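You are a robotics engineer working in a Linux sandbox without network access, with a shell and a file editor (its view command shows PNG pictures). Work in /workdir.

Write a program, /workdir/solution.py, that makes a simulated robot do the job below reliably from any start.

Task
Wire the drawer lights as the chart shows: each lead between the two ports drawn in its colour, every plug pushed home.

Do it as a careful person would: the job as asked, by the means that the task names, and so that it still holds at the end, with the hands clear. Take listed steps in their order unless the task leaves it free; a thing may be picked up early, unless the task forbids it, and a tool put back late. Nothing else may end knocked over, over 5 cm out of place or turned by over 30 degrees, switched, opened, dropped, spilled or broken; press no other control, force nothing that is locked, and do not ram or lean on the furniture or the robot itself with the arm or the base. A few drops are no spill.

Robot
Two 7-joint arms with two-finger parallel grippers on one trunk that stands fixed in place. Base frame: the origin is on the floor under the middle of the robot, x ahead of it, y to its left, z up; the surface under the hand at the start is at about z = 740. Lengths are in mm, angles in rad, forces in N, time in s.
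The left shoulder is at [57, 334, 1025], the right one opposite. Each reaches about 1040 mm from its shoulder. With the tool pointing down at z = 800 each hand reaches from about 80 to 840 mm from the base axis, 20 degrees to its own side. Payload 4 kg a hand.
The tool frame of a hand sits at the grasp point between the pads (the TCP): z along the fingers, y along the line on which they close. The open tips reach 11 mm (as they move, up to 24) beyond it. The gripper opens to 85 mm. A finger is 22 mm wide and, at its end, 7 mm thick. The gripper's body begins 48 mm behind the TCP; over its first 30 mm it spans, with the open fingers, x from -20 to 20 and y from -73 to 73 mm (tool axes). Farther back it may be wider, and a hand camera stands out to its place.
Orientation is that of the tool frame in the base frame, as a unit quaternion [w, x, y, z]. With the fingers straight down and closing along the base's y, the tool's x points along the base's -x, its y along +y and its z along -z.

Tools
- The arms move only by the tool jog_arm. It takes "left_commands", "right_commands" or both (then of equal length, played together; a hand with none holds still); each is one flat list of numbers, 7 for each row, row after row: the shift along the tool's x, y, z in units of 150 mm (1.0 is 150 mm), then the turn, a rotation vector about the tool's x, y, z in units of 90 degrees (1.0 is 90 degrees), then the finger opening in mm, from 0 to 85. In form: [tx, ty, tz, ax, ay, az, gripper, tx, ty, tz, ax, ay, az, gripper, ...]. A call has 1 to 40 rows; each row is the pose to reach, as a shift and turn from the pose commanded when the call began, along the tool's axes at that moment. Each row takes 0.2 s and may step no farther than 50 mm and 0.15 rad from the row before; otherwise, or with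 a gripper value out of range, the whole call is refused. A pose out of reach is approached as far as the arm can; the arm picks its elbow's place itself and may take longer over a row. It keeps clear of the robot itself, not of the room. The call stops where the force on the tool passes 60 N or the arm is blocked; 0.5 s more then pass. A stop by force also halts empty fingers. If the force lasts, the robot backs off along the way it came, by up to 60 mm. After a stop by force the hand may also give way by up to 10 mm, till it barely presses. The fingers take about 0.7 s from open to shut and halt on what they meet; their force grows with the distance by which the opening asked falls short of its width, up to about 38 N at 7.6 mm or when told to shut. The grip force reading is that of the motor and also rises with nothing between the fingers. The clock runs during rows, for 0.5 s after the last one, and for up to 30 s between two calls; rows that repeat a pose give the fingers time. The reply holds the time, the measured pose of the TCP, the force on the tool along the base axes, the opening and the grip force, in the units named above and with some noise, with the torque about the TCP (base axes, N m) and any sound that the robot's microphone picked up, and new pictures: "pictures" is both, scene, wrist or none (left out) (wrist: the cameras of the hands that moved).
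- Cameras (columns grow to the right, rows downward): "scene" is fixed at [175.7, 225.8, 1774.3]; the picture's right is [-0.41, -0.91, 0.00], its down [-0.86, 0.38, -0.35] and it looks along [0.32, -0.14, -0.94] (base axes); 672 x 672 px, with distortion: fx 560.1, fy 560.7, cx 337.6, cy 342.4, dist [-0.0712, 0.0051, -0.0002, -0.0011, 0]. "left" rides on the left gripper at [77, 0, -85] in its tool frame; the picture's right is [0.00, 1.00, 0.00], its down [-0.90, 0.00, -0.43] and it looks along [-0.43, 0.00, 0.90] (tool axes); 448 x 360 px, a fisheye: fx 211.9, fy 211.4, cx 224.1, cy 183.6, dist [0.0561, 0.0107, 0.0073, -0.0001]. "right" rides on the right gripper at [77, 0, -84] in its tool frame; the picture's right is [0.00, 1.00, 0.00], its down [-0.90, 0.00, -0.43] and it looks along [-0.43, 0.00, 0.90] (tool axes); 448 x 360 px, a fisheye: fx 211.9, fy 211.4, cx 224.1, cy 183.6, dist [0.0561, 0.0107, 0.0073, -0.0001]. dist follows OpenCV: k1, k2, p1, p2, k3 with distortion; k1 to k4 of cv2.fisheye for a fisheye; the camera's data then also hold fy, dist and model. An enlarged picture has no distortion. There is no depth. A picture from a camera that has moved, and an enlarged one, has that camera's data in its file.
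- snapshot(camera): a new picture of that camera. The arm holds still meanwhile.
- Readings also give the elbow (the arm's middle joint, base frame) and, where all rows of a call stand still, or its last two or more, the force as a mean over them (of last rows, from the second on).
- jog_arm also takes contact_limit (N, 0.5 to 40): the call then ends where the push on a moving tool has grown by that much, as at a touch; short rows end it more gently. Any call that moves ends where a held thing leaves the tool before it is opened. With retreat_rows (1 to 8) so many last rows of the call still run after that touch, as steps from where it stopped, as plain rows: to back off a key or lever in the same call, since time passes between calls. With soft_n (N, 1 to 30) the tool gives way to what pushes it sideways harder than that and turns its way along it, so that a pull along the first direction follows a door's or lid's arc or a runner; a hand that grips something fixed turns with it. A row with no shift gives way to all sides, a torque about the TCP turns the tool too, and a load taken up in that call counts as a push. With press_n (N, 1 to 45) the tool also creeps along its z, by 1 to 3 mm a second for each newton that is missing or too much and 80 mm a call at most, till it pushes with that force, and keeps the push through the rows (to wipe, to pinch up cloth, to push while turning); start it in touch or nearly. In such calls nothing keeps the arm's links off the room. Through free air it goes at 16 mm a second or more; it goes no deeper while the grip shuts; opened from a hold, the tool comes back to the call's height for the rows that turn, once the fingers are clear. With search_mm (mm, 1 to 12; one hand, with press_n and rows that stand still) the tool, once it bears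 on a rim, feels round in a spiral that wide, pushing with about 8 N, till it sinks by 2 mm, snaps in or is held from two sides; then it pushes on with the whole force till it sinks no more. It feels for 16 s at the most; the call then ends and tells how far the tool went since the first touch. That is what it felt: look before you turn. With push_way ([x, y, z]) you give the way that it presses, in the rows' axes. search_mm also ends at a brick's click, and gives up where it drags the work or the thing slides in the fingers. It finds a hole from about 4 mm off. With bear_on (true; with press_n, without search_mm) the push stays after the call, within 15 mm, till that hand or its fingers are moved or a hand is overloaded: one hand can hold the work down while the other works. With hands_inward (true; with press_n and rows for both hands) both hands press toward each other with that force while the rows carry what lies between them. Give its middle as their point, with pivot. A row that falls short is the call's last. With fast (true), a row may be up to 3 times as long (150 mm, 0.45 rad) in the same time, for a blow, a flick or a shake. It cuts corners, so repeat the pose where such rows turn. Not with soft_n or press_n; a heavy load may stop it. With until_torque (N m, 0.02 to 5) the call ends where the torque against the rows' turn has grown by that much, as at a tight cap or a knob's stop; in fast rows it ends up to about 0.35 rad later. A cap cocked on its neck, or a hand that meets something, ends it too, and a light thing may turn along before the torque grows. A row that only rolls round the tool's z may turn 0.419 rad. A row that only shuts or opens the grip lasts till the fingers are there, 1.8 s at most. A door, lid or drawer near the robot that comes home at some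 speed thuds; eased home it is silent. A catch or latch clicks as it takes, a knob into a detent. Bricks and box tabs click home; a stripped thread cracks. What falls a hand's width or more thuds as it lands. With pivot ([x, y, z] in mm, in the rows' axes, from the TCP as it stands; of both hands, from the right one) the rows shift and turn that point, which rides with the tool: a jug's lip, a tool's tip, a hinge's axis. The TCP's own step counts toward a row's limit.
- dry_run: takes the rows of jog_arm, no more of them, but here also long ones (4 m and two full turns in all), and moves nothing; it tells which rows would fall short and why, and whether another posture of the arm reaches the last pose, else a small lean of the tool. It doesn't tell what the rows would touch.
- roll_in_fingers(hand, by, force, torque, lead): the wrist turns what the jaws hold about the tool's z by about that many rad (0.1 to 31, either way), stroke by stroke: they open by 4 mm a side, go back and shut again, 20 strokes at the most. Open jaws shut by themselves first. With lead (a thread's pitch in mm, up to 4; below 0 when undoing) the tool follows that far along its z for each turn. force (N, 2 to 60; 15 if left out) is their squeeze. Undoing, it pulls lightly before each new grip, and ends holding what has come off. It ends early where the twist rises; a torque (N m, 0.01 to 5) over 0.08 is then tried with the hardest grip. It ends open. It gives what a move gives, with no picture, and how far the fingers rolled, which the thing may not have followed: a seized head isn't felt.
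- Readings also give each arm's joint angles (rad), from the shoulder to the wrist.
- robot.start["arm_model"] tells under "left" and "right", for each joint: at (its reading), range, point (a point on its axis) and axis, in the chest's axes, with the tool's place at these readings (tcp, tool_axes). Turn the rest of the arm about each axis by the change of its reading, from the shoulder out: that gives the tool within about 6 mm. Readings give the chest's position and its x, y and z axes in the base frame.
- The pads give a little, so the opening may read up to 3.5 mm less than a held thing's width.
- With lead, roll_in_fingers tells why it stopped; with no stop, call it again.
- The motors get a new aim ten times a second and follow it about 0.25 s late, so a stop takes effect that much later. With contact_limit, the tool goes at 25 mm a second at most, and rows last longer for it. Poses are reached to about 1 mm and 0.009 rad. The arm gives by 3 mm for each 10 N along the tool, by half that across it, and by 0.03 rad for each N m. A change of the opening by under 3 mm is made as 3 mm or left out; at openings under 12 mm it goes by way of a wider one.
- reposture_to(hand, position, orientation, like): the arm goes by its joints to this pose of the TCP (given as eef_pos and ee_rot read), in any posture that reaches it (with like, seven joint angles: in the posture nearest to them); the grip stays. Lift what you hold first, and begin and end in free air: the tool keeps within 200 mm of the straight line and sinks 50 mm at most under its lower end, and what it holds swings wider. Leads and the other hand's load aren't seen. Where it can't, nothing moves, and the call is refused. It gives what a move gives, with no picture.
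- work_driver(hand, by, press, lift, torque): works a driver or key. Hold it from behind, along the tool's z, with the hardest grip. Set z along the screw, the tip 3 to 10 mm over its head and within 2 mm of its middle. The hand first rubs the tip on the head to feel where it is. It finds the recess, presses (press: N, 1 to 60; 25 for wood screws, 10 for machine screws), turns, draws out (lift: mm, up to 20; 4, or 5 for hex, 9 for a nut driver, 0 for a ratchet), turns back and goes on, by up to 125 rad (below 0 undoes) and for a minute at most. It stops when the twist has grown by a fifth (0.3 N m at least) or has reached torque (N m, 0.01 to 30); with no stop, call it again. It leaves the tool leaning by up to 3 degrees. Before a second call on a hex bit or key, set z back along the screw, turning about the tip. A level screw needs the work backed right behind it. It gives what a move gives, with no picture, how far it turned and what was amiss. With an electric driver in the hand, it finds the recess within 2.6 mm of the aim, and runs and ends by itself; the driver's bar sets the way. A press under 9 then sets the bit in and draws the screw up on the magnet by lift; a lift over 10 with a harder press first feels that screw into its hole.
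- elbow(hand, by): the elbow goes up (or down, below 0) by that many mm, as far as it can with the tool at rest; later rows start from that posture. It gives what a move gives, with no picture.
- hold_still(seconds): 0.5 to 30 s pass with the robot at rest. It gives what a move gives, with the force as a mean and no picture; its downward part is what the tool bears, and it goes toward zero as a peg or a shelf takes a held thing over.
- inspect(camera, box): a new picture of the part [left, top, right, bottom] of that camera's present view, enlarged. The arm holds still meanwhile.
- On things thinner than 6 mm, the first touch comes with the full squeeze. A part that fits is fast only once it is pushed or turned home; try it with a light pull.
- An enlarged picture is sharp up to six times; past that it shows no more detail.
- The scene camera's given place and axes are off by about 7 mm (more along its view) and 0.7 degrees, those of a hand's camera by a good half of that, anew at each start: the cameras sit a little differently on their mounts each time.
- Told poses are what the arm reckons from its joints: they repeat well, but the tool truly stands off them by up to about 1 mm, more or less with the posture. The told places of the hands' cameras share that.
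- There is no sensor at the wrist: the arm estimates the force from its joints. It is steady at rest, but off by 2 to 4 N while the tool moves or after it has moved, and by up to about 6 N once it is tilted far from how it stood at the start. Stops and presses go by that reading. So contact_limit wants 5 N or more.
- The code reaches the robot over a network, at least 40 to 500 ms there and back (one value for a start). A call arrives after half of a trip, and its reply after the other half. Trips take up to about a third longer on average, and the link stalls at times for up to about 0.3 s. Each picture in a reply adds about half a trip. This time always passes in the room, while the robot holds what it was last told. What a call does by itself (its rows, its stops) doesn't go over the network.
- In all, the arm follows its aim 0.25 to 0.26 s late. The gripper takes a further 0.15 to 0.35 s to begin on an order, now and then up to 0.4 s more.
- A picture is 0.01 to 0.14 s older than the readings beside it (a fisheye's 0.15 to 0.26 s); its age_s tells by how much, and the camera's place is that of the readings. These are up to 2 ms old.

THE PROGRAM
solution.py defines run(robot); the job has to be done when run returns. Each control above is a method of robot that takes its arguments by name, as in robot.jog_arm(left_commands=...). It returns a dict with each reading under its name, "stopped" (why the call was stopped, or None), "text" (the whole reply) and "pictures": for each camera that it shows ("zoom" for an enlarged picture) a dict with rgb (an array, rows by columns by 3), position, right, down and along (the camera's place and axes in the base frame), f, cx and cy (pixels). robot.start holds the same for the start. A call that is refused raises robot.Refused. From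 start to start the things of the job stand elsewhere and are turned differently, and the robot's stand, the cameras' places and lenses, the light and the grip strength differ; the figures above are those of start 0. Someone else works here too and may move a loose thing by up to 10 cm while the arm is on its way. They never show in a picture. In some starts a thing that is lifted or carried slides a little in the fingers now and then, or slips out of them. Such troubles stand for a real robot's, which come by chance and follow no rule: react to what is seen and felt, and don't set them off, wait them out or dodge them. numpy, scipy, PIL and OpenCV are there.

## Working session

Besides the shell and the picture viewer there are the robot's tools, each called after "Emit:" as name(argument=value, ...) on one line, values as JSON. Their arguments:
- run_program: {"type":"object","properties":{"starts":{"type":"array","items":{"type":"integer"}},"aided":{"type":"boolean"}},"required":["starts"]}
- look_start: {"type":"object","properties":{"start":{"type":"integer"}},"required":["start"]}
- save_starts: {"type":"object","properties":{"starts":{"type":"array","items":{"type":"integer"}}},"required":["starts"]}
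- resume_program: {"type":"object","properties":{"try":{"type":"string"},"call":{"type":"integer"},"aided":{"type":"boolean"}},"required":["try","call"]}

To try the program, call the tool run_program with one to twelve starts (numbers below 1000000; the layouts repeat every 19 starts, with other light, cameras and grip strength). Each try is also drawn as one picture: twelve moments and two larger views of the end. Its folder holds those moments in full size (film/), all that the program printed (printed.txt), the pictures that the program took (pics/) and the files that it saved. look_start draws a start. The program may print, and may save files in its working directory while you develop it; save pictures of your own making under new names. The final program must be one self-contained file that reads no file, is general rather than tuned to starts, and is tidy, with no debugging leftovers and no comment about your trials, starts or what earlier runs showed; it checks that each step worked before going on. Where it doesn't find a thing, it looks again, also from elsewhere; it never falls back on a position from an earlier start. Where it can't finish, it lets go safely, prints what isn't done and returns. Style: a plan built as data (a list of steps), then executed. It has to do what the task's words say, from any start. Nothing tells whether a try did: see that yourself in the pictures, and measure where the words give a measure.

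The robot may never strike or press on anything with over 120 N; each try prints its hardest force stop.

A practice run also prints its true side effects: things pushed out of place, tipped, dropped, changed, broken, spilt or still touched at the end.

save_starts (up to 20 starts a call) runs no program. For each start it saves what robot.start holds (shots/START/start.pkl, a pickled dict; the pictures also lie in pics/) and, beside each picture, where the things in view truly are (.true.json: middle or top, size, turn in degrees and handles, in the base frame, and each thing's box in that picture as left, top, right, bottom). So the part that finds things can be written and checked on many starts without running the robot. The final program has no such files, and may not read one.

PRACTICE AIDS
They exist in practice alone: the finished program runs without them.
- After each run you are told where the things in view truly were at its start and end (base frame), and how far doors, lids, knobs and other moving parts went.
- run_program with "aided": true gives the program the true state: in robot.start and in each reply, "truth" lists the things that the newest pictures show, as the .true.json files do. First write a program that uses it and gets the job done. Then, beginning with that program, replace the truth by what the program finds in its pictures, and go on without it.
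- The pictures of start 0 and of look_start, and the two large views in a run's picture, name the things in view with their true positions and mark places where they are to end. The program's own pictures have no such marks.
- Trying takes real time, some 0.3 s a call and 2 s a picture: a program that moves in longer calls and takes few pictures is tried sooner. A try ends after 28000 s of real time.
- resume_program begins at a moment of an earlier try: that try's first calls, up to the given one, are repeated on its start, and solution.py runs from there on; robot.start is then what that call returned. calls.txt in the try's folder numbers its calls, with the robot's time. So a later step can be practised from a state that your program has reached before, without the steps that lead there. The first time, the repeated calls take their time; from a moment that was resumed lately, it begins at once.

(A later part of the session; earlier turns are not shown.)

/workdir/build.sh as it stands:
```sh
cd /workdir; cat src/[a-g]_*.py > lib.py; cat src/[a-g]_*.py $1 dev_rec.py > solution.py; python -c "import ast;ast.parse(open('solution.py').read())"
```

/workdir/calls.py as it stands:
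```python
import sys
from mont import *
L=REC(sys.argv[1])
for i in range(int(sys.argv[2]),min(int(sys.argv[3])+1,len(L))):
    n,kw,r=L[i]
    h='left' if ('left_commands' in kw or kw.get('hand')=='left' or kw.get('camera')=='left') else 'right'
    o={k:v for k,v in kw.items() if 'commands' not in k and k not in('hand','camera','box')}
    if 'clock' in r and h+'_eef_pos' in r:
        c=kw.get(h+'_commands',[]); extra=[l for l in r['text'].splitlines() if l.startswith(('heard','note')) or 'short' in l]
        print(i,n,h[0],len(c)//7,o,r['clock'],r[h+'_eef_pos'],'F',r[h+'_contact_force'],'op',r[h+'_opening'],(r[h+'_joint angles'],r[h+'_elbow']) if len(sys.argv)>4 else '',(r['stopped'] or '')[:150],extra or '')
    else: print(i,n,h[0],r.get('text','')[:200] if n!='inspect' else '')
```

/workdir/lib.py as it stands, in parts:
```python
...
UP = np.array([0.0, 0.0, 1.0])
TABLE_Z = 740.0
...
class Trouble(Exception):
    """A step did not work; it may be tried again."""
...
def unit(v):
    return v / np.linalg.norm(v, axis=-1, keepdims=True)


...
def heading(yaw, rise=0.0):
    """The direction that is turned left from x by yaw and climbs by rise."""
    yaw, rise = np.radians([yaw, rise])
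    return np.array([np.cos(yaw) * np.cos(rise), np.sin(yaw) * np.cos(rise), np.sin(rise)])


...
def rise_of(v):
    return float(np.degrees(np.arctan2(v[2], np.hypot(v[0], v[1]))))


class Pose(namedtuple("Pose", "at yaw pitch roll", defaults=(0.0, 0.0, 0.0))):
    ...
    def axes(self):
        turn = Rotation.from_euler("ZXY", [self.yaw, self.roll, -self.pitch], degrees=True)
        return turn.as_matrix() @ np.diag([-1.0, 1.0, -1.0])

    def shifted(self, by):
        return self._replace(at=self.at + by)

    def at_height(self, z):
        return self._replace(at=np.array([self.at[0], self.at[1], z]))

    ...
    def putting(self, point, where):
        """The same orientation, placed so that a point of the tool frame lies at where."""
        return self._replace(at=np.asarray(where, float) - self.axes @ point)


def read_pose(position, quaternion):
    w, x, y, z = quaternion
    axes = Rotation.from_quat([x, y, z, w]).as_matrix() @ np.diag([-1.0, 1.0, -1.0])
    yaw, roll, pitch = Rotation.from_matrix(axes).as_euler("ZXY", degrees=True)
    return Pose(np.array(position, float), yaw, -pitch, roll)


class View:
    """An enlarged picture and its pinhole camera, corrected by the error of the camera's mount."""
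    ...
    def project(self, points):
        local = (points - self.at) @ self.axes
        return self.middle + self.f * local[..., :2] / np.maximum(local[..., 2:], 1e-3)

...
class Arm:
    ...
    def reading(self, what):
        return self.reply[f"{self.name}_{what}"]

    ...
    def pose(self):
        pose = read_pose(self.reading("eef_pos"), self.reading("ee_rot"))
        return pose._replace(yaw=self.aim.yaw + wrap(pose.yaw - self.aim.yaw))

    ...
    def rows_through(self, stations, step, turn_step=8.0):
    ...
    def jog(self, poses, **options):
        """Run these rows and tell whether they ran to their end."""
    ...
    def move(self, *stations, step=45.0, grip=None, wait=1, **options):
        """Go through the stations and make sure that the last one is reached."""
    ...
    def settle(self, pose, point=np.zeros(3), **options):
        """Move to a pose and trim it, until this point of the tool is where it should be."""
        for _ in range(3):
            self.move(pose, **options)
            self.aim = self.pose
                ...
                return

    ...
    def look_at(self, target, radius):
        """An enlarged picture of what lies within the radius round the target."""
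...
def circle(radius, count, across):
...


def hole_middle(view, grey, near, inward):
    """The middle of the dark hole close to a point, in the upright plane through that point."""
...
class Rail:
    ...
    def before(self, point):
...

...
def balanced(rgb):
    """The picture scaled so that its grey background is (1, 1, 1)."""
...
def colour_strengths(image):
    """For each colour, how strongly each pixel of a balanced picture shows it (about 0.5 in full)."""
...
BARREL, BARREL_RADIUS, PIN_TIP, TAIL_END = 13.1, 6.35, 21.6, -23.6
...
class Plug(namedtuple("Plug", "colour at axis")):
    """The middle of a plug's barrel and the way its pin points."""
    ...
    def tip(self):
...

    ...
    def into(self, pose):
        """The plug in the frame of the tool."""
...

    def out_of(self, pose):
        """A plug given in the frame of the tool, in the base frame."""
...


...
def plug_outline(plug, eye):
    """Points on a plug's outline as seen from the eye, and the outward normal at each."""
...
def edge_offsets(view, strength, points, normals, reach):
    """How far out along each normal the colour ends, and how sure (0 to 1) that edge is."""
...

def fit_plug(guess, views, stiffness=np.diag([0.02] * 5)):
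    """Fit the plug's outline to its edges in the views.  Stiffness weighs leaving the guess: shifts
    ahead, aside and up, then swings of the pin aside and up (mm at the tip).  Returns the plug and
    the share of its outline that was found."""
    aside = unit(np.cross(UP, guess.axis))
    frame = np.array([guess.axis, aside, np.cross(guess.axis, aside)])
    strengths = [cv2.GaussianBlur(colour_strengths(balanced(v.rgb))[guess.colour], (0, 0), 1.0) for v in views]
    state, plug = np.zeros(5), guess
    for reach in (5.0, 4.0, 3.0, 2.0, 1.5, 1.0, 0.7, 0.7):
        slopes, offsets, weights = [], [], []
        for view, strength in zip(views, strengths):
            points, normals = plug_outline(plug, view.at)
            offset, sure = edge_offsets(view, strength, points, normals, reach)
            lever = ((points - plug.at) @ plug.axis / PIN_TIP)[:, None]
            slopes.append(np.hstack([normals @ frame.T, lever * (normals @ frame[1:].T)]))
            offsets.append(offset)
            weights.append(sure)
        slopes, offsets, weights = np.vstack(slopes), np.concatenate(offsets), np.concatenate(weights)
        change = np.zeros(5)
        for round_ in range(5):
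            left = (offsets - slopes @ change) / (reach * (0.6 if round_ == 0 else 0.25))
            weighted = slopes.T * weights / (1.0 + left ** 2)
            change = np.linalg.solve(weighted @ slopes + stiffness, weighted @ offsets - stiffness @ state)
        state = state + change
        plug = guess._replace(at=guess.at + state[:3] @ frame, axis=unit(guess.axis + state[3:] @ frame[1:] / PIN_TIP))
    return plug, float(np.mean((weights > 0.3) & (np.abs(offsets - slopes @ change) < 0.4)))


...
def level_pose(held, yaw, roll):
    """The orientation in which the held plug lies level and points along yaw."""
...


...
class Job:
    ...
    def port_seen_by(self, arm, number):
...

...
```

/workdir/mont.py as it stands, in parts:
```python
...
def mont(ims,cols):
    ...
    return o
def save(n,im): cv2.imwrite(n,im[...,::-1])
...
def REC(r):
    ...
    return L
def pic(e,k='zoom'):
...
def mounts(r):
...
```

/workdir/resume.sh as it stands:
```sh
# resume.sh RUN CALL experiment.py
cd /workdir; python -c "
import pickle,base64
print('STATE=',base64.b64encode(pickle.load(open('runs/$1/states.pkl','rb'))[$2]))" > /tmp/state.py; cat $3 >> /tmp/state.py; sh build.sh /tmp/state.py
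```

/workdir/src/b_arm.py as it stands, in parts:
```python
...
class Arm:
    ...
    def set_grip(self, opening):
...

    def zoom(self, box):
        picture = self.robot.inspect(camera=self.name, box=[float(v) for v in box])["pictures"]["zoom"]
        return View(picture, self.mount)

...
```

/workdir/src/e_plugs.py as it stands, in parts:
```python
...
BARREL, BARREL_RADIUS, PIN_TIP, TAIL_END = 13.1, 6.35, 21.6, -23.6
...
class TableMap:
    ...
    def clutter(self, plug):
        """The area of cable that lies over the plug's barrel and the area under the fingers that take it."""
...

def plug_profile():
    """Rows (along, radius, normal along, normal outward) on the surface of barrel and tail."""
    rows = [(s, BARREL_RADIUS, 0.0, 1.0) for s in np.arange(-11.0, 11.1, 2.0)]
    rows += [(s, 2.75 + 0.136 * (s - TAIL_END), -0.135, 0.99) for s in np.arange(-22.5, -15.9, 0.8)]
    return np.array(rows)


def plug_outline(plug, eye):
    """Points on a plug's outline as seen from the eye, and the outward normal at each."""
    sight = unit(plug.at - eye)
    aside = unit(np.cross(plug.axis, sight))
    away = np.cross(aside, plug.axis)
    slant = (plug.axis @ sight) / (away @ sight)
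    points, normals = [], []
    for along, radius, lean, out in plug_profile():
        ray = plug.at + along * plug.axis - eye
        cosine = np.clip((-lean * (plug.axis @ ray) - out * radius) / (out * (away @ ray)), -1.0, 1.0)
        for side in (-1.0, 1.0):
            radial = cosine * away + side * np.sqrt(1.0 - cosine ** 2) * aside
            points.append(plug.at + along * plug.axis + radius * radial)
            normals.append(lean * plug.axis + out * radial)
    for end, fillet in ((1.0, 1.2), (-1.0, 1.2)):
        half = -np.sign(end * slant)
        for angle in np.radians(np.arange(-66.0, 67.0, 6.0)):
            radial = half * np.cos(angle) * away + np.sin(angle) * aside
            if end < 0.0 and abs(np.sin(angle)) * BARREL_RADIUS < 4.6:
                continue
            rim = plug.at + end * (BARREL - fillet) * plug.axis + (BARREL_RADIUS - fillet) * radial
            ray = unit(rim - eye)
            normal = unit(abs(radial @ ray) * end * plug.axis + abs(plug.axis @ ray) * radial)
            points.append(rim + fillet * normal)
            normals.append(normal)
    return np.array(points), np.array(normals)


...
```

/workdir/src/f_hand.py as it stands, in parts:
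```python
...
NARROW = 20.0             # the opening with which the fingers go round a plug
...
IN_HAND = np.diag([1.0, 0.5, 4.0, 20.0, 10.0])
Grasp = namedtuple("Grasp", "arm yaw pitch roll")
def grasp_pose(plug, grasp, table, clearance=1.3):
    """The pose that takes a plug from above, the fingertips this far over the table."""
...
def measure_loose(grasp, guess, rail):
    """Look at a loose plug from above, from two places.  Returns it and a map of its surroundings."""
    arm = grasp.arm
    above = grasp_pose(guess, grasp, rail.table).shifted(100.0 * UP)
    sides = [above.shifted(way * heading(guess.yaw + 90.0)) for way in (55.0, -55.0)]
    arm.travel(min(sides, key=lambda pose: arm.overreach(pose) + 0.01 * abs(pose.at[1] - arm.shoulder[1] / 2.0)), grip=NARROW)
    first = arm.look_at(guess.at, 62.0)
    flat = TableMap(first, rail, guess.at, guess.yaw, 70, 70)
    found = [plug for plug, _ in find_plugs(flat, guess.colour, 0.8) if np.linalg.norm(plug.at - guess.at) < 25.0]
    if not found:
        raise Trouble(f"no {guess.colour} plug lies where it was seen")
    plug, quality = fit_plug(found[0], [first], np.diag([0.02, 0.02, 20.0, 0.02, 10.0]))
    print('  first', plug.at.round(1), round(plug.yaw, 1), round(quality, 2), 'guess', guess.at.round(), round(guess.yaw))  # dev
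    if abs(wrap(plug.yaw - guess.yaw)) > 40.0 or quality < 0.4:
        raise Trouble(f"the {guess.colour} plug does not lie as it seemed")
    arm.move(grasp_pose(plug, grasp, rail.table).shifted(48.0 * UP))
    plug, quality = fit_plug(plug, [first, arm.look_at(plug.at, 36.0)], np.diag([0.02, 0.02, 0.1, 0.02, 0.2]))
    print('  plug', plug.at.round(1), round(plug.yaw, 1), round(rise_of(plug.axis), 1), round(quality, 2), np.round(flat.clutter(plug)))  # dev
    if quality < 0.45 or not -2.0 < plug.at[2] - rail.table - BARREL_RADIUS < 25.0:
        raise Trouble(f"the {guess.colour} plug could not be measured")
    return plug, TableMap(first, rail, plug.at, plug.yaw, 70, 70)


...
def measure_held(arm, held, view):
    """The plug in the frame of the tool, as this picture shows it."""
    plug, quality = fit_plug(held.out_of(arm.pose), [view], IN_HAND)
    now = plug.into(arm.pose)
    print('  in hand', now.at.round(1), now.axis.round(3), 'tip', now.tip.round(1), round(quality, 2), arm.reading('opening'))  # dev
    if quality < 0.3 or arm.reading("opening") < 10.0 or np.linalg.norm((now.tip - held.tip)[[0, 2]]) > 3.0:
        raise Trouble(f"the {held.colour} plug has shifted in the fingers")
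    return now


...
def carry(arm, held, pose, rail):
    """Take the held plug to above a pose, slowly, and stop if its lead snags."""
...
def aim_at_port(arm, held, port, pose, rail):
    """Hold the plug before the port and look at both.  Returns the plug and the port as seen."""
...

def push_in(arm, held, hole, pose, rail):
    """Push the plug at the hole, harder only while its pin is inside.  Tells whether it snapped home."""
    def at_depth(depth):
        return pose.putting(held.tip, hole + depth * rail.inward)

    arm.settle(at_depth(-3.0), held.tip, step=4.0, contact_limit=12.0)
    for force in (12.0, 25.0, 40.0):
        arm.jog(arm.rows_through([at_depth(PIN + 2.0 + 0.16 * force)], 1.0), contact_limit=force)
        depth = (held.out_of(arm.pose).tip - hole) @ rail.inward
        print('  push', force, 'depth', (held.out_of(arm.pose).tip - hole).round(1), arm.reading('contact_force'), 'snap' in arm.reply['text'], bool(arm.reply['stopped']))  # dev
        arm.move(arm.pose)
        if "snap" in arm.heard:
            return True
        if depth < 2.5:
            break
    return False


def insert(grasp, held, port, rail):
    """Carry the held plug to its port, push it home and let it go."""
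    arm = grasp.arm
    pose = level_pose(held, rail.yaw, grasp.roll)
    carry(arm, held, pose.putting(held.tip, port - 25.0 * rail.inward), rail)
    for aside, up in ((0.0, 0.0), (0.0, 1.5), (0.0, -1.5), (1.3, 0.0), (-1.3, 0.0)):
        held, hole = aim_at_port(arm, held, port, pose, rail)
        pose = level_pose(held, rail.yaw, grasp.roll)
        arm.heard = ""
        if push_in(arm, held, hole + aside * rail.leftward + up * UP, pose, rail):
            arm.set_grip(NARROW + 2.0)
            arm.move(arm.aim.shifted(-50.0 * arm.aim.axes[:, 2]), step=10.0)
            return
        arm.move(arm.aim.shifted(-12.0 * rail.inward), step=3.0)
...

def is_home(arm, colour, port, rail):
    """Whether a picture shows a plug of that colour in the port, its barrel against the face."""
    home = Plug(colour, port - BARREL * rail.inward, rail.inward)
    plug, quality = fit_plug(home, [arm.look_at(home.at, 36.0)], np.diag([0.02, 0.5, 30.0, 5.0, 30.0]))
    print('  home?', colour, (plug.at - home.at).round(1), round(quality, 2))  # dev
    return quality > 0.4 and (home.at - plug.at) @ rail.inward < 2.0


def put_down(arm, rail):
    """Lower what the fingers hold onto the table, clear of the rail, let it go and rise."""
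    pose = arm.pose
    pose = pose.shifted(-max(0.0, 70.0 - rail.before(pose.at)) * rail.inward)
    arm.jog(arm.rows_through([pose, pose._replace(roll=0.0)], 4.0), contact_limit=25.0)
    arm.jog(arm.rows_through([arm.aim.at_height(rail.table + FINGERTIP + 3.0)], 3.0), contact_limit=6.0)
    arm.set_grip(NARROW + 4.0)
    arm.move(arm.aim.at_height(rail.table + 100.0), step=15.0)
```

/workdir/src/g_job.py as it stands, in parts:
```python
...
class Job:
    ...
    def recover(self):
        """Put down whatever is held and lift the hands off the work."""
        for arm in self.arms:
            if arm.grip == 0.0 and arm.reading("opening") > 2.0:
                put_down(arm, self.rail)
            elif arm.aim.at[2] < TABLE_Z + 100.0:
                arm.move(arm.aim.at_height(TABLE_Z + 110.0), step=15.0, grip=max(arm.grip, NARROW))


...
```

```bash
cd /workdir && grep "in hand" runs/012_start0/dev.txt | head -5; python - <<'E'
def sub(f,a,b):
    s=open(f).read(); assert a in s,(f,a); open(f,'w').write(s.replace(a,b))
s=open('src/e_plugs.py').read()
i=s.index('def fit_plug')
s=s[:i]+'''def fit_plug(guess, views, stiffness):
    """Fit the plug's outline to its edges in the views.  Stiffness weighs leaving the guess: shifts
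    ahead, aside and up, then swings of the pin aside and up (mm at the tip).  Blur may make the
    outline swell in each view.  Returns the plug and the share of its outline that was found."""
    aside = unit(np.cross(UP, guess.axis))
    frame = np.array([guess.axis, aside, np.cross(guess.axis, aside)])
    strengths = [cv2.GaussianBlur(colour_strengths(balanced(v.rgb))[guess.colour], (0, 0), 1.0) for v in views]
    stiffness = np.diag([*stiffness] + [SWELL] * len(views))
    state, plug = np.zeros(len(stiffness)), guess
    for reach in (5.0, 4.0, 3.0, 2.0, 1.5, 1.0, 0.7, 0.7):
        slopes, offsets, weights = [], [], []
        for view, strength, swell in zip(views, strengths, np.eye(len(views))):
            points, normals = plug_outline(plug, view.at)
            offset, sure = edge_offsets(view, strength, points + (swell @ state[5:]) * normals, normals, reach)
            lever = ((points - plug.at) @ plug.axis / PIN_TIP)[:, None]
            slopes.append(np.hstack([normals @ frame.T, lever * (normals @ frame[1:].T), np.tile(swell, (len(points), 1))]))
            offsets.append(offset)
            weights.append(sure)
        slopes, offsets, weights = np.vstack(slopes), np.concatenate(offsets), np.concatenate(weights)
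        change, firm = np.zeros(len(state)), stiffness + np.diag([0.0] * 5 + [300.0 * (reach > 1.0)] * len(views))
        for tolerance in (0.6, 0.25, 0.25, 0.25, 0.25):
            weighted = slopes.T * weights / (1.0 + ((offsets - slopes @ change) / (reach * tolerance)) ** 2)
            change = np.linalg.solve(weighted @ slopes + firm, weighted @ offsets - firm @ state)
        state = state + change
        plug = guess._replace(at=guess.at + state[:3] @ frame, axis=unit(guess.axis + state[3:5] @ frame[1:] / PIN_TIP))
    fit_plug.state, fit_plug.left = state, offsets - slopes @ change  # dev
    return plug, float(np.mean((weights > 0.3) & (np.abs(offsets - slopes @ change) < 0.4)))
SWELL=1.0
'''
open('src/e_plugs.py','w').write(s)
E
sh build.sh; cat > t6.py <<'E'
from mont import *
import lib
from lib import *
np.set_printoptions(suppress=True,linewidth=200)
def draw(v,p,col=(255,255,255),k=2):
    im=cv2.resize(v.rgb,None,fx=k,fy=k,interpolation=cv2.INTER_CUBIC); pts,n=plug_outline(p,v.at)
    for q in (v.project(np.vstack([pts,[p.tip]]))+.5)*k-.5: cv2.circle(im,(int(q[0]*16),int(q[1]*16)),20,col,-1,cv2.LINE_AA,4)
    return im
if __name__=='__main__':
  ims=[]
  for r,idx,c,C,yaw in(('011_start0',(83,85),'orange',[539,273,746.4],-26),('011_start0',(133,135),'orange',[521,294,746.4],-75),('012_start0',(83,85),'red',[585,435,746.4],25)):
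    L=REC(r); M=mounts(r); vs=[View(pic(L[i]),M['left']) for i in idx]
    print([t for t in L[idx[1]][2]['truth'] if t['name']==c+' plug'][:2])
    for sw in(1000,1):
        lib.SWELL=sw
        p,q=fit_plug(Plug(c,np.array(C,float),heading(yaw)),vs,[.02,.02,.1,.02,.2]); print(sw,p.at.round(2),round(p.yaw,1),round(rise_of(p.axis),1),round(q,2),fit_plug.state[5:].round(2))
    for v in vs:
        p1,q=fit_plug(Plug(c,np.array(C,float),heading(yaw)),[v],[.02,.02,1000,.02,1000]); print('  single',p1.at.round(2),round(p1.yaw,1),fit_plug.state[5:].round(2))
    print(fit_plug.left.round(2))
E
python t6.py
```

```text
[92]   in hand [-2.5 -0.4 18.4] [-1.    -0.    -0.022] tip [-24.   -0.4  17.9] 0.85 12.9
[95]   in hand [-2.6 -0.7 18.4] [-1.    -0.001 -0.021] tip [-24.2  -0.8  17.9] 0.93 12.9
[107]   in hand [-2.8 -0.6 18.4] [-1.    -0.001 -0.019] tip [-24.4  -0.6  18. ] 0.95 12.9
[119]   in hand [-2.7 -0.4 18.5] [-1.    -0.002 -0.018] tip [-24.3  -0.5  18.1] 0.92 12.9
[130]   in hand [-2.8 -0.6 18.5] [-1.    -0.002 -0.016] tip [-24.4  -0.7  18.2] 0.93 12.9
[{'name': 'orange plug', 'centre': [539.0, 273.0, 746.0], 'size': [13.0, 13.0, 46.0], 'yaw': -116.0, 'tilt': 90, 'foot_top_z': [740.0, 753.0]}, {'name': 'orange plug', 'centre': [518.0, 232.0, 746.0], 'size': [13.0, 13.0, 46.0], 'yaw': -116.0, 'tilt': 90, 'foot_top_z': [740.0, 753.0]}]
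1000 [537.16 271.97 749.53] -26.3 -1.4 1.0 [0. 0.]
1 [537.27 271.95 749.34] -26.1 -2.5 1.0 [0.12 0.07]
  single [538.82 272.2  746.4 ] -26.3 [0.21]
  single [538.59 271.25 746.4 ] -26.4 [0.19]
[ 0.    0.09  0.1  -0.01 -0.    0.09 -0.   -0.01 -0.   -0.11  0.1  -0.01 -0.   -0.01 -0.   -0.01 -0.   -0.01 -0.01 -0.01 -0.01 -0.01 -0.01 -0.01  0.   -0.02  0.   -0.02  0.   -0.02  0.   -0.02  0.
 -0.02  0.   -0.02  0.    0.08  0.   -0.02  0.    0.08 -0.1  -0.    0.    0.    0.    0.    0.    0.1   0.    0.   -0.1  -0.1   0.    0.    0.1   0.1   0.    0.1   0.    0.    0.   -0.   -0.1  -0.01
 -0.01 -0.01 -0.01  0.08  0.08 -0.02 -0.02]
[{'name': 'orange plug', 'centre': [590.0, 524.0, 746.0], 'size': [13.0, 13.0, 46.0], 'yaw': -75.0, 'tilt': 90, 'foot_top_z': [740.0, 753.0]}, {'name': 'orange plug', 'centre': [521.0, 295.0, 747.0], 'size': [13.0, 13.0, 46.0], 'yaw': -165.0, 'tilt': 90, 'foot_top_z': [739.0, 754.0]}]
1000 [520.75 294.61 747.35] -75.1 1.7 1.0 [0. 0.]
1 [520.87 294.4  746.96] -74.8 -0.5 1.0 [0.23 0.14]
  single [521.19 294.06 746.4 ] -74.6 [0.2]
  single [520.87 294.27 746.4 ] -75.0 [0.17]
[-0.    0.09  0.    0.09  0.1   0.08  0.1   0.08  0.    0.08  0.11 -0.02  0.01  0.08  0.11 -0.02  0.01  0.08  0.01  0.07  0.01 -0.03  0.01 -0.03 -0.01 -0.11 -0.01 -0.01 -0.01 -0.11 -0.01 -0.01 -0.01
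 -0.01 -0.01 -0.01 -0.01 -0.01 -0.01 -0.01 -0.   -0.01 -0.09  0.01  0.01  0.01  0.01  0.01  0.    0.    0.    0.   -0.1  -0.1  -0.   -0.   -0.01  0.09 -0.01 -0.01 -0.01 -0.01 -0.02 -0.02 -0.02 -0.01
 -0.11 -0.11 -0.01  0.09 -0.01 -0.01 -0.01]
[{'name': 'red plug', 'centre': [566.0, 477.0, 746.0], 'size': [13.0, 13.0, 46.0], 'yaw': -64.0, 'tilt': 90, 'foot_top_z': [740.0, 753.0]}, {'name': 'red plug', 'centre': [585.0, 435.0, 746.0], 'size': [13.0, 13.0, 46.0], 'yaw': -65.0, 'tilt': 90, 'foot_top_z': [740.0, 753.0]}]
1000 [586.29 434.36 748.2 ] 25.2 1.4 1.0 [0. 0.]
1 [586.43 434.5  747.79] 25.5 -0.1 1.0 [0.15 0.13]
  single [586.64 435.08 746.4 ] 25.5 [0.2]
  single [587.12 434.85 746.4 ] 25.4 [0.18]
[-0.01 -0.01  0.09 -0.01  0.09 -0.01 -0.01 -0.01 -0.01 -0.01  0.09  0.09 -0.01  0.09 -0.01  0.09 -0.01 -0.01  0.09  0.09 -0.01 -0.01 -0.01 -0.01 -0.01 -0.01 -0.01 -0.01 -0.01 -0.01 -0.01 -0.01 -0.01
 -0.01 -0.01 -0.01 -0.01 -0.01 -0.01 -0.01 -0.01 -0.01 -0.   -0.    0.    0.    0.    0.    0.    0.    0.    0.    0.    0.    0.    0.    0.    0.    0.    0.    0.    0.   -0.   -0.   -0.1  -0.02
 -0.02 -0.02 -0.02  0.08 -0.02 -0.02 -0.02]
```

```bash
cd /workdir && cat > t7.py <<'E'
from mont import *
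from lib import *
np.set_printoptions(suppress=True,linewidth=200)
L=REC('012_start0'); s=L[0][2]; p=s['pictures']['left']; P=read_pose(s['left_eef_pos'],s['left_ee_rot']); cam=(p['position']-P.at)@P.axes
CA=P.axes.T@np.array([p['right'],p['down'],p['along']]).T
print(cam,{k:v for k,v in pic(L[83]).items() if k!='rgb'})
for i,e in enumerate(L[:125]):
    if e[0]=='inspect' and e[1]['camera']=='left' and L[i-1][0]=='jog_arm' and i>18:
        q=pic(e); r=L[i-1][2]; P=read_pose(r['left_eef_pos'],r['left_ee_rot']); A=np.array([q['right'],q['down'],q['along']]).T
        print(i,(q['position']-(P.at+P.axes@cam)).round(2),Rotation.from_matrix(A@(P.axes@CA).T).as_rotvec(degrees=True).round(2),q.get('age_s'))
E
python t7.py
```

```text
[ 76.5998148   -0.08519963 -84.0001852 ] {'position': array([545.6, 347.6, 948.9]), 'right': array([-0.5007,  0.8656,  0.0032]), 'down': array([0.7821, 0.4508, 0.4301]), 'along': array([ 0.3708,  0.2179, -0.9028]), 'f': 761.1, 'cx': 3.7, 'cy': 287.4, 'age_s': 0.223}
20 [ 0.29 -0.21  0.29] [ 0.11  0.13 -0.09] 0.213
22 [ 0.39 -0.14  0.09] [-0.02  0.09  0.02] 0.222
24 [ 0.29  0.29 -0.21] [ 0.09  0.07 -0.08] 0.221
26 [ 0.53 -0.38 -0.19] [ 0.11  0.11 -0.09] 0.236
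28 [ 0.17 -0.21 -0.14] [-0.02  0.06 -0.06] 0.226
30 [ 0.12 -0.29 -0.42] [ 0.01 -0.06 -0.  ] 0.219
32 [ 0.22 -0.09  0.17] [-0.01 -0.07 -0.03] 0.242
34 [ 0.01 -0.21 -0.14] [ 0.05 -0.06 -0.03] 0.237
36 [ 0.37 -0.09 -0.05] [ 0.03  0.07 -0.09] 0.224
68 [ 0.2  -0.22  0.15] [ 0.04  0.11 -0.02] 0.218
70 [ 0.1 -0.3 -0.4] [-0.01  0.   -0.02] 0.232
72 [-0.2   0.39 -0.2 ] [ 0.02 -0.07 -0.09] 0.216
74 [ 0.07 -0.37  0.35] [0.02 0.03 0.03] 0.216
80 [-0.   -0.37 -0.7 ] [ 0.01 -0.05  0.03] 0.232
83 [ 0.02  0.17 -0.23] [-0.05 -0.04 -0.15] 0.223
85 [ 0.05  0.08 -0.27] [ 0.04  0.01 -0.14] 0.226
92 [ 0.15  0.28 -0.27] [ 0.    0.13 -0.14] 0.236
95 [ 0.19 -0.06 -0.16] [-0.01  0.06 -0.1 ] 0.234
107 [ 0.29 -0.04 -0.16] [ 0.02  0.01 -0.05] 0.233
119 [ 0.05  0.16 -0.11] [ 0.02  0.02 -0.06] 0.225
```

```bash
cd /workdir && sed -i 's/np.diag(\(\[[^]]*\]\))/\1/' src/f_hand.py && cat > x2.py <<'E'
def experiment(job):
    arm=job.left; rail=job.rail
    g=Plug('orange',np.array([539,273,746.4]),heading(-26)); grasp=Grasp(arm,-26,0,0)
    P=grasp_pose(g,grasp,rail.table)
    for side,fw,up in((55,0,100),(0,0,48),(-55,0,100),(0,0,48),(55,0,48),(0,0,100),(-55,0,48),(0,0,48),(0,77,80),(0,0,48),(0,0,20),(0,0,48),(0,0,20)):
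        arm.move(P.shifted(side*heading(64)+fw*heading(-26)+up*UP)); s=''
        for k in range(2):
            v=arm.look_at(g.at,40); p,q=fit_plug(g,[v],[.02,.02,1000,.02,1000]); s+=f' {p.at[:2].round(2)} {p.yaw:.1f} cam {v.picture["position"]}'
            if k==0: arm.robot.hold_still(seconds=1.0)
        print((side,fw,up),s)
E
sh resume.sh 012_start0 80 x2.py; sed -n 78,84p runs/012_start0/calls.txt | cut -c1-100
```

```text
78 121.9 s jog_arm
79 123.6 s jog_arm
80 123.7 s inspect
81 124.4 s dry_run
82 126.0 s jog_arm
83 126.2 s inspect
84 127.9 s jog_arm
```

Emit:
resume_program(try="012_start0", call=80)

```text
start 0: the program ran to its end; ended at 174 s after 53 calls; force stops 0; side effects: none; picture: runs/013_start0/film.png
truly, at the start (base frame, mm): orange lead middle [429.0, 290.0, 743.0]; orange plug middle [539.0, 273.0, 746.0], turned -116.0 degrees; orange plug middle [518.0, 232.0, 746.0], turned -116.0 degrees; red lead middle [479.0, 410.0, 743.0]; red plug middle [566.0, 477.0, 746.0], turned -64.0 degrees; red plug middle [585.0, 435.0, 746.0], turned -65.0 degrees; yellow lead middle [413.0, 14.0, 743.0]; yellow plug middle [507.0, 68.0, 746.0], turned -72.0 degrees; yellow plug middle [521.0, 25.0, 746.0], turned -72.0 degrees; blue lead middle [365.0, 363.0, 744.0]; blue plug middle [474.0, 354.0, 747.0], turned -106.0 degrees; blue plug middle [459.0, 309.0, 746.0], turned -110.0 degrees; green lead middle [447.0, -219.0, 743.0]; green plug middle [548.0, -178.0, 746.0], turned -80.0 degrees; green plug middle [557.0, -223.0, 746.0], turned -80.0 degrees; purple lead middle [434.0, 154.0, 743.0]
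truly, at the end (base frame, mm): orange lead middle [429.0, 290.0, 743.0]; orange plug middle [539.0, 273.0, 746.0], turned -116.0 degrees; orange plug middle [518.0, 232.0, 746.0], turned -116.0 degrees; red lead middle [479.0, 410.0, 743.0]; red plug middle [566.0, 477.0, 746.0], turned -64.0 degrees; red plug middle [585.0, 435.0, 746.0], turned -65.0 degrees; yellow lead middle [413.0, 14.0, 743.0]; yellow plug middle [507.0, 68.0, 746.0], turned -72.0 degrees; yellow plug middle [521.0, 25.0, 746.0], turned -72.0 degrees; blue lead middle [365.0, 363.0, 744.0]; blue plug middle [474.0, 354.0, 747.0], turned -106.0 degrees; blue plug middle [459.0, 309.0, 746.0], turned -110.0 degrees; green lead middle [447.0, -219.0, 743.0]; green plug middle [548.0, -178.0, 746.0], turned -80.0 degrees; green plug middle [557.0, -223.0, 746.0], turned -80.0 degrees; purple lead middle [434.0, 154.0, 743.0]
```

```bash
cd /workdir && cat runs/013_start0/dev.txt | cut -c1-170
```

```text
[5] (55, 0, 100)  [539.38 270.82] -26.3 cam [491.7 356.1 949.4] [539.59 271.  ] -26.2 cam [491.7 356.3 949.6]
[9] (0, 0, 48)  [539.96 270.99] -26.3 cam [467.6 307.5 897.9] [539.77 271.14] -26.3 cam [467.7 307.7 898. ]
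[13] (-55, 0, 100)  [539.55 271.54] -26.4 cam [443.8 257.9 949.7] [539.72 271.38] -26.3 cam [443.9 258.  949.6]
[17] (0, 0, 48)  [540.17 270.74] -26.3 cam [467.5 308.3 897.8] [539.84 271.15] -26.3 cam [467.4 308.2 897.9]
[21] (55, 0, 48)  [539.98 270.99] -26.2 cam [492.2 357.1 897.9] [539.92 271.15] -26.2 cam [492.2 357.2 897.8]
[25] (0, 0, 100)  [539.58 271.38] -26.3 cam [467.1 307.  949.9] [539.72 270.99] -26.3 cam [467.2 307.1 949.7]
[29] (-55, 0, 48)  [539.59 271.52] -26.2 cam [443.2 258.7 897.4] [539.93 271.29] -26.2 cam [443.3 258.6 897.5]
[33] (0, 0, 48)  [539.87 271.04] -26.3 cam [467.6 307.6 897.9] [539.95 270.96] -26.3 cam [467.6 307.6 898. ]
[37] (0, 77, 80)  [538.67 271.24] -26.2 cam [535.8 273.9 929. ] [539.23 271.09] -26.2 cam [535.8 273.9 929.2]
[41] (0, 0, 48)  [540.05 271.07] -26.3 cam [467.1 308.  897.4] [539.87 270.99] -26.3 cam [467.  307.9 897.4]
[45] (0, 0, 20)  [539.63 271.08] -26.4 cam [468.  307.3 869.8] [539.83 270.92] -26.3 cam [467.9 307.3 869.9]
[49] (0, 0, 48)  [539.64 270.83] -26.3 cam [467.5 307.9 897.8] [539.69 270.83] -26.4 cam [467.5 307.8 897.7]
[53] (0, 0, 20)  [539.92 270.72] -26.3 cam [467.6 307.7 869.7] [539.85 270.8 ] -26.4 cam [467.6 307.7 869.7]
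```

```bash
cd /workdir && cat > t8.py <<'E'
from t6 import *
L=REC('012_start0'); M=mounts('012_start0'); ims=[]
port=np.array([654,323.6,774.1])
for i in(92,142):
    v=View(pic(L[i]),M['left']); r=L[i-1][2]; P=read_pose(r['left_eef_pos'],r['left_ee_rot'])
    held=Plug('red',np.array([-2.9,0,18.2]),unit(np.array([-1,0,-.026])))
    for st in([1,.5,4,20,10],[.3,.02,4,.3,10]):
        p,q=fit_plug(held.out_of(P),[v],st); h=p.into(P); print(h.at.round(2),h.axis.round(3),h.tip.round(2),q,fit_plug.state[5:])
    im=draw(v,p)
    if i==142:
        grey=cv2.GaussianBlur(v.rgb.astype(np.float32).mean(axis=2),(0,0),.8); hole=hole_middle(v,grey,port,heading(0)); print(hole,p.tip)
        for q in (v.project(np.vstack([hole+circle(3.3,12,heading(90)),p.tip+np.arange(0,14,2)[:,None]*p.axis]))+.5)*2-.5: cv2.circle(im,(int(q[0]*16),int(q[1]*16)),20,(0,255,0),-1,cv2.LINE_AA,4)
    ims.append(im[:700,230:670])
save('v/a.png',mont(ims,2))
E
python t8.py; grep mount runs/012_start0/dev.txt | cut -c1-150
```

```text
[-2.5  -0.4  18.29] [-1.    -0.001 -0.026] [-24.09  -0.42  17.73] 0.9452054794520548 [-0.20716904]
[-2.43 -0.47 18.25] [-1.    -0.007 -0.026] [-24.02  -0.62  17.69] 0.9315068493150684 [-0.21066824]
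[-2.51 -0.77 18.29] [-1.    -0.001 -0.026] [-24.1   -0.79  17.73] 1.0 [-0.1835575]
[-2.45 -0.82 18.24] [-1.    -0.007 -0.026] [-24.04  -0.98  17.67] 0.9863013698630136 [-0.18294319]
[654.         323.61565192 775.98032319] [643.90523911 322.35264574 774.15445394]
[39] left mount [-3.88  1.47 -4.84 -0.32  0.3   0.38] [[656.1 655.7 655.9 656.  655.3 654.4 654.4 654.6 654.9 655.1 655.3]
[65] right mount [ 6.13 -4.87  6.72 -0.19 -0.08 -0.12] [[ 656.1  655.6  655.4  655.3  655.   654.5  653.9]
```

View /workdir/v/a.png

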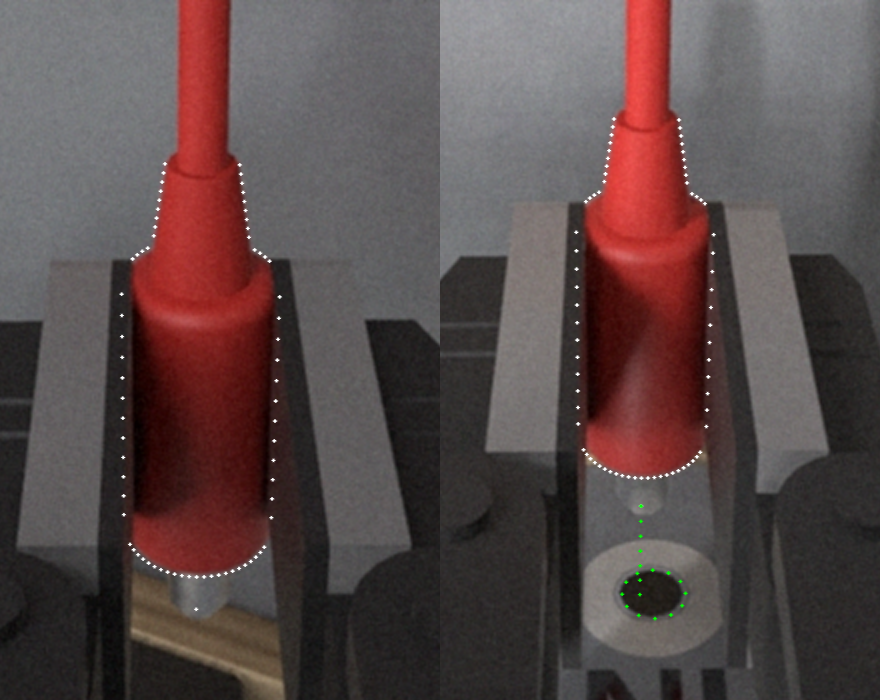

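```bash
cd /workdir && python calls.py 012_start0 143 150 | cut -c1-120; cat > x3.py <<'E'
def experiment(job):
    arm=job.left; rail=job.rail
    held=Plug('red',np.array([-2.6,-.7,18.4]),unit(np.array([-1,0,-.021]))); pose=level_pose(held,rail.yaw,0)
    port=job.port_seen_by(arm,3); hole=port+[0,.6,.4]
    for aside,up,F in ((-.5,0,10),(2,0,10),(0,-2,10),(3,1,10),(-.7,4.5,10),(-3.5,1,20),(-.7,1.1,45)):
        h=hole+aside*rail.leftward+up*UP; arm.heard=''
        arm.settle(pose.putting(held.tip,h-3*rail.inward),held.tip); t=arm.reply['clock']
        way=[float(v) for v in rail.inward@arm.aim.axes]
        arm.jog([arm.aim]*5,press_n=F,search_mm=4,push_way=way)
        print('OFFSET',aside,up,F,(held.out_of(arm.pose).tip-hole).round(1),arm.reading('contact_force'),round(arm.reply['clock']-t,1),arm.reply['stopped'],arm.reply['text'].split('chest axes')[1].splitlines()[1:],[k for k in arm.reply if not k.startswith(('left_','right_','chest'))])
        arm.aim=arm.pose; arm.jog([arm.aim]*2); print('   then',(held.out_of(arm.pose).tip-hole).round(1),arm.reading('contact_force'))
        arm.aim=arm.pose
        for k in range(8):
            arm.jog(arm.rows_through([arm.aim.shifted(-5*rail.inward)],2)); d=(held.out_of(arm.pose).tip-hole).round(1); print('   back',d,arm.reading('contact_force'),arm.heard)
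            if d[0]<-3: break
E
sh resume.sh 012_start0 95 x3.py
```

```text
143 jog_arm l 2 {} 198.5 [630.0, 324.9, 792.6] F [1.9, -0.5, -1.6] op 12.9   
144 jog_arm l 2 {} 199.6 [630.0, 324.8, 792.8] F [2.3, -1.3, -2.7] op 12.9   
145 jog_arm l 2 {} 200.7 [631.7, 324.1, 793.0] F [-2.1, 0.5, -0.9] op 12.9   
146 jog_arm l 2 {} 201.7 [631.9, 324.1, 793.2] F [-5.5, 0.4, 0.3] op 12.9   
147 jog_arm l 2 {} 202.8 [631.9, 324.1, 793.2] F [-7.1, 0.8, 0.8] op 12.9   
148 jog_arm l 2 {} 203.9 [632.0, 324.1, 793.3] F [-9.8, 0.4, 1.8] op 12.9   
149 jog_arm l 5 {} 205.6 [623.1, 323.9, 793.1] F [1.5, 0.0, 0.3] op 12.9   
150 jog_arm l 2 {'contact_limit': 12.0} 206.6 [620.0, 323.2, 793.0] F [1.5, -0.3, -0.3] op 12.9   
```

Emit:
resume_program(try="012_start0", call=95)

```text
start 0: the program ran to its end; ended at 258 s after 49 calls; force stops 0; side effects: lr red lead b is still touched; picture: runs/014_start0/film.png
truly, at the start (base frame, mm): orange lead middle [429.0, 290.0, 743.0]; orange plug middle [539.0, 273.0, 746.0], turned -116.0 degrees; orange plug middle [518.0, 232.0, 746.0], turned -116.0 degrees; red lead middle [479.0, 410.0, 743.0]; red plug middle [566.0, 477.0, 746.0], turned -64.0 degrees; red plug middle [585.0, 435.0, 746.0], turned -65.0 degrees; yellow lead middle [413.0, 14.0, 743.0]; yellow plug middle [507.0, 68.0, 746.0], turned -72.0 degrees; yellow plug middle [521.0, 25.0, 746.0], turned -72.0 degrees; blue lead middle [365.0, 363.0, 744.0]; blue plug middle [474.0, 354.0, 747.0], turned -106.0 degrees; blue plug middle [459.0, 309.0, 746.0], turned -110.0 degrees; green lead middle [447.0, -219.0, 743.0]; green plug middle [548.0, -178.0, 746.0], turned -80.0 degrees; green plug middle [557.0, -223.0, 746.0], turned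 -80.0 degrees; purple lead middle [434.0, 154.0, 743.0]
truly, at the end (base frame, mm): orange lead middle [429.0, 290.0, 743.0]; orange plug middle [539.0, 273.0, 746.0], turned -116.0 degrees; orange plug middle [518.0, 232.0, 746.0], turned -116.0 degrees; red lead middle [511.0, 369.0, 754.0]; red plug middle [580.0, 482.0, 747.0], turned -44.0 degrees; red plug middle [627.0, 325.0, 774.0], turned -90.0 degrees; yellow lead middle [413.0, 14.0, 743.0]; yellow plug middle [507.0, 68.0, 746.0], turned -72.0 degrees; yellow plug middle [521.0, 25.0, 746.0], turned -72.0 degrees; blue lead middle [365.0, 362.0, 743.0]; blue plug middle [473.0, 348.0, 747.0], turned -106.0 degrees; blue plug middle [459.0, 309.0, 746.0], turned -110.0 degrees; green lead middle [447.0, -219.0, 743.0]; green plug middle [548.0, -178.0, 746.0], turned -80.0 degrees; green plug middle [557.0, -223.0, 746.0], turned -80.0 degrees; purple lead middle [434.0, 154.0, 743.0]
```

```bash
cd /workdir && cat runs/014_start0/dev.txt | cut -c1-520
```

```text
[5] OFFSET -0.5 0 10 [ 5.5 -0.6  0.9] [1.7, 0.3, -2.1] 14.2 stopped in row 5 (left hand): it sank and bears again, or is held from two sides; the commanded pose is now the measured one ['stopped in row 5 (left hand): it sank and bears again, or is held from two sides; the commanded pose is now the measured one'] ['stopped', 'text', 'clock', "left joints allow a turn about the tool's z of", 'the left tool went since the first touch', 'stopped in row 5 (left hand)', 'pictures']
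[6]    then [ 5.5 -0.6  0.9] [2.2, 0.3, -2.1]
[7]    back [ 4.8 -0.5  1.1] [9.9, 0.9, -4.3] 
[8]    back [-4.7 -0.7  1.1] [0.4, 1.5, -0.5] 
[10] OFFSET 2 0 10 [ 5.6 -0.6  0.6] [-0.1, -0.3, -0.4] 11.0 stopped in row 5 (left hand): it sank and bears again, or is held from two sides; the commanded pose is now the measured one ['stopped in row 5 (left hand): it sank and bears again, or is held from two sides; the commanded pose is now the measured one'] ['stopped', 'text', 'clock', "left joints allow a turn about the tool's z of", 'the left tool went since the first touch', 'stopped in row 5 (left hand)', 'pictures']
[11]    then [ 5.6 -0.6  0.7] [0.3, 0.0, -0.9]
[12]    back [ 5.7 -0.6  0.7] [10.2, 0.8, -4.9] 
[13]    back [-4.3 -0.2 -0. ] [0.3, 0.3, 0.1] 
[17] OFFSET 0 -2 10 [ 6.7 -0.7  1.3] [1.2, -0.3, -1.6] 14.0 stopped in row 5 (left hand): it sank and bears again, or is held from two sides; the commanded pose is now the measured one ['heard: snap', 'stopped in row 5 (left hand): it sank and bears again, or is held from two sides; the commanded pose is now the measured one'] ['stopped', 'text', 'clock', "left joints allow a turn about the tool's z of", 'the left tool went since the first touch', 'heard', 'stopped in row 5 (left hand)', 'pictures']
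[18]    then [ 6.7 -0.7  1.3] [1.8, -0.6, -1.1]
[19]    back [ 6.2 -0.6  1. ] [9.8, -0.2, -2.9] heard: snap
[20]    back [-3.3 -0.7  1. ] [1.2, 0.7, -1.3] heard: snapheard: pop
[24] OFFSET 3 1 10 [ 3.4 -0.4  1.1] [-0.4, -1.1, -0.3] 5.2 stopped in row 5 (left hand): it sank and bears again, or is held from two sides; the commanded pose is now the measured one ['stopped in row 5 (left hand): it sank and bears again, or is held from two sides; the commanded pose is now the measured one'] ['stopped', 'text', 'clock', "left joints allow a turn about the tool's z of", 'the left tool went since the first touch', 'stopped in row 5 (left hand)', 'pictures']
[25]    then [ 3.4 -0.4  1.1] [-0.2, -0.8, -0.6]
[26]    back [-1.4 -0.7  0.9] [0.8, 1.3, -0.6] 
[27]    back [-6.4 -0.4  0.7] [1.1, 1.5, -1.1] 
[31] OFFSET -0.7 4.5 10 [ 4.4 -0.6  0.9] [1.7, 0.1, -1.0] 10.4 stopped in row 5 (left hand): it sank and bears again, or is held from two sides; the commanded pose is now the measured one ['stopped in row 5 (left hand): it sank and bears again, or is held from two sides; the commanded pose is now the measured one'] ['stopped', 'text', 'clock', "left joints allow a turn about the tool's z of", 'the left tool went since the first touch', 'stopped in row 5 (left hand)', 'pictures']
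[32]    then [ 4.4 -0.6  0.9] [1.9, 0.3, -1.2]
[33]    back [ 1.6 -0.5  1.1] [4.9, -0.4, -1.6] 
[34]    back [-5.4 -0.9  0.7] [1.1, -0.2, -1.3] 
[37] OFFSET -3.5 1 20 [ 8.  -0.4  0.8] [-2.1, -2.4, -0.3] 3.9 stopped in row 5 (left hand): it sank and bears again, or is held from two sides; the commanded pose is now the measured one ['heard: snap', 'stopped in row 5 (left hand): it sank and bears again, or is held from two sides; the commanded pose is now the measured one'] ['stopped', 'text', 'clock', "left joints allow a turn about the tool's z of", 'the left tool went since the first touch', 'heard', 'stopped in row 5 (left hand)', 'pictures']
[38]    then [ 8.  -0.4  0.8] [-1.7, -2.4, -0.7]
[39]    back [ 7.9 -0.4  0.9] [7.5, -2.4, -3.9] heard: snap
[40]    back [-1.3 -0.9  0.7] [-0.5, -1.2, -0.8] heard: snapheard: pop
[41]    back [-6.8 -0.8  0.3] [0.2, 1.9, -0.8] heard: snapheard: pop
[45] OFFSET -0.7 1.1 45 [ 9.2 -0.5 -1.5] [-2.8, 1.3, -0.6] 4.3 stopped in row 5 (left hand): it sank and bears again, or is held from two sides; the commanded pose is now the measured one ['heard: snap', 'stopped in row 5 (left hand): it sank and bears again, or is held from two sides; the commanded pose is now the measured one'] ['stopped', 'text', 'clock', "left joints allow a turn about the tool's z of", 'the left tool went since the first touch', 'heard', 'stopped in row 5 (left hand)', 'pictures']
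[46]    then [ 9.2 -0.5 -1.5] [-2.3, 1.3, -1.2]
[47]    back [ 9.  -0.5 -1.4] [9.2, 1.1, -4.3] heard: snap
[48]    back [-0.6 -0.7 -2. ] [2.0, 0.9, -1.2] heard: snapheard: pop
[49]    back [-5.  -1.  -1.4] [2.2, 0.4, 0.3] heard: snapheard: pop
```

```bash
cd /workdir && cat > sub.py <<'E'
def sub(f,a,b):
    f='/workdir/src/'+f; s=open(f).read(); assert s.count(a)==1,(f,a,s.count(a)); open(f,'w').write(s.replace(a,b))
def between(f,a,b,new):
    f='/workdir/src/'+f; s=open(f).read(); i=s.index(a); j=s.index(b,i) if b else len(s); open(f,'w').write(s[:i]+new+s[j:])
E
python - <<'E'
from sub import *
sub('b_arm.py','''    def zoom(self, box):
''','''    def zoom(self, box):
        self.reply = self.robot.hold_still(seconds=0.7)
''')
sub('e_plugs.py','SWELL=1.0\n','')
sub('e_plugs.py','[SWELL] * len(views)','[1.0] * len(views)')
sub('e_plugs.py','def fit_plug(guess, views, stiffness):','def fit_plug(guess, views, stiffness, flanks=True):')
sub('e_plugs.py','plug_outline(plug, view.at)','plug_outline(plug, view.at, flanks)')
between('e_plugs.py','def plug_profile','def plug_outline','''# Rows (along, radius, normal along, normal outward) on the surface of the barrel and of the tail.
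FLANK = [(along, BARREL_RADIUS, 0.0, 1.0) for along in np.arange(-11.0, 11.1, 2.0)]
TAIL = [(along, 2.75 + 0.136 * (along - TAIL_END), -0.135, 0.99) for along in np.arange(-22.5, -15.9, 0.8)]


''')
sub('e_plugs.py','def plug_outline(plug, eye):','def plug_outline(plug, eye, flanks=True):')
sub('e_plugs.py','in plug_profile():','in FLANK * flanks + TAIL:')
sub('f_hand.py','IN_HAND = [1.0, 0.5, 4.0, 20.0, 10.0]\n','''PUSHES = (22.0, 34.0, 45.0)
''')
sub('f_hand.py','fit_plug(held.out_of(arm.pose), [view], IN_HAND)','fit_plug(held.out_of(arm.pose), [view], [0.3, 0.3, 4.0, 2.0, 10.0], flanks=False)')
between('f_hand.py','''    plug, quality = fit_plug(plug, [first, arm''','''    if quality < 0.45''','''    second = arm.look_at(plug.at, 36.0)
    plug, quality = fit_plug(plug, [first, second], [0.02, 0.02, 0.1, 0.02, 0.2])
    print('  plug', plug.at.round(1), round(plug.yaw, 1), round(rise_of(plug.axis), 1), round(quality, 2), np.round(flat.clutter(plug)), 'over table', round(plug.at[2] - rail.table - BARREL_RADIUS, 1))  # dev
    if plug.at[2] - rail.table - BARREL_RADIUS < 1.2 and abs(rise_of(plug.axis)) < 3.5:
        resting = Plug(plug.colour, np.array([*plug.at[:2], rail.table + BARREL_RADIUS]), heading(plug.yaw))
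        plug, quality = fit_plug(resting, [second], [0.02, 0.02, 1000.0, 0.02, 1000.0])
''')
between('f_hand.py','def push_in','def is_home','''def push_in(arm, held, hole, pose, rail):
    """Feel the pin into the hole and push, harder only while it is inside.  Tells whether it snapped home."""
    arm.settle(pose.putting(held.tip, hole - 3.5 * rail.inward + 0.3 * UP), held.tip, step=4.0, contact_limit=12.0)
    arm.heard = ""
    for force in PUSHES:
        arm.jog([arm.aim] * 5, press_n=force, search_mm=4.0, push_way=[float(v) for v in rail.inward @ arm.aim.axes])
        arm.aim = arm.pose
        depth = (held.out_of(arm.pose).tip - hole) @ rail.inward
        print('  push', force, 'depth', (held.out_of(arm.pose).tip - hole).round(1), arm.reading('contact_force'), arm.heard, arm.reply['clock'], (arm.reply['stopped'] or '')[30:90])  # dev
        if "snap" in arm.heard or depth < 1.5:
            break
    return "snap" in arm.heard


def insert(grasp, held, port, rail):
    """Carry the held plug to its port, push it home and let it go."""
    arm = grasp.arm
    pose = level_pose(held, rail.yaw, grasp.roll)
    carry(arm, held, pose.putting(held.tip, port - 25.0 * rail.inward), rail)
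    for up in (0.0, 2.0, -2.0):
        held, hole = aim_at_port(arm, held, port, pose, rail)
        pose = level_pose(held, rail.yaw, grasp.roll)
        if push_in(arm, held, hole + up * UP, pose, rail):
            arm.set_grip(NARROW + 2.0)
            arm.move(arm.aim.shifted(-50.0 * arm.aim.axes[:, 2]), step=10.0)
            return
        arm.move(arm.aim.shifted(-22.0 * rail.inward), step=3.0)
    raise Trouble(f"the {held.colour} plug did not go into its port")


''')
sub('f_hand.py','max(0.0, 70.0 - rail.before(pose.at))','max(0.0, 110.0 - rail.before(pose.at))')
sub('g_job.py','''                arm.move(arm.aim.at_height(TABLE_Z + 110.0), step=15.0, grip=max(arm.grip, NARROW))''','''                arm.grip = max(arm.grip, NARROW)
                arm.jog(arm.rows_through([arm.aim.at_height(TABLE_Z + 110.0)], 15.0))
                arm.aim = arm.pose''')
E
sh build.sh
```

```text
(no output)
```

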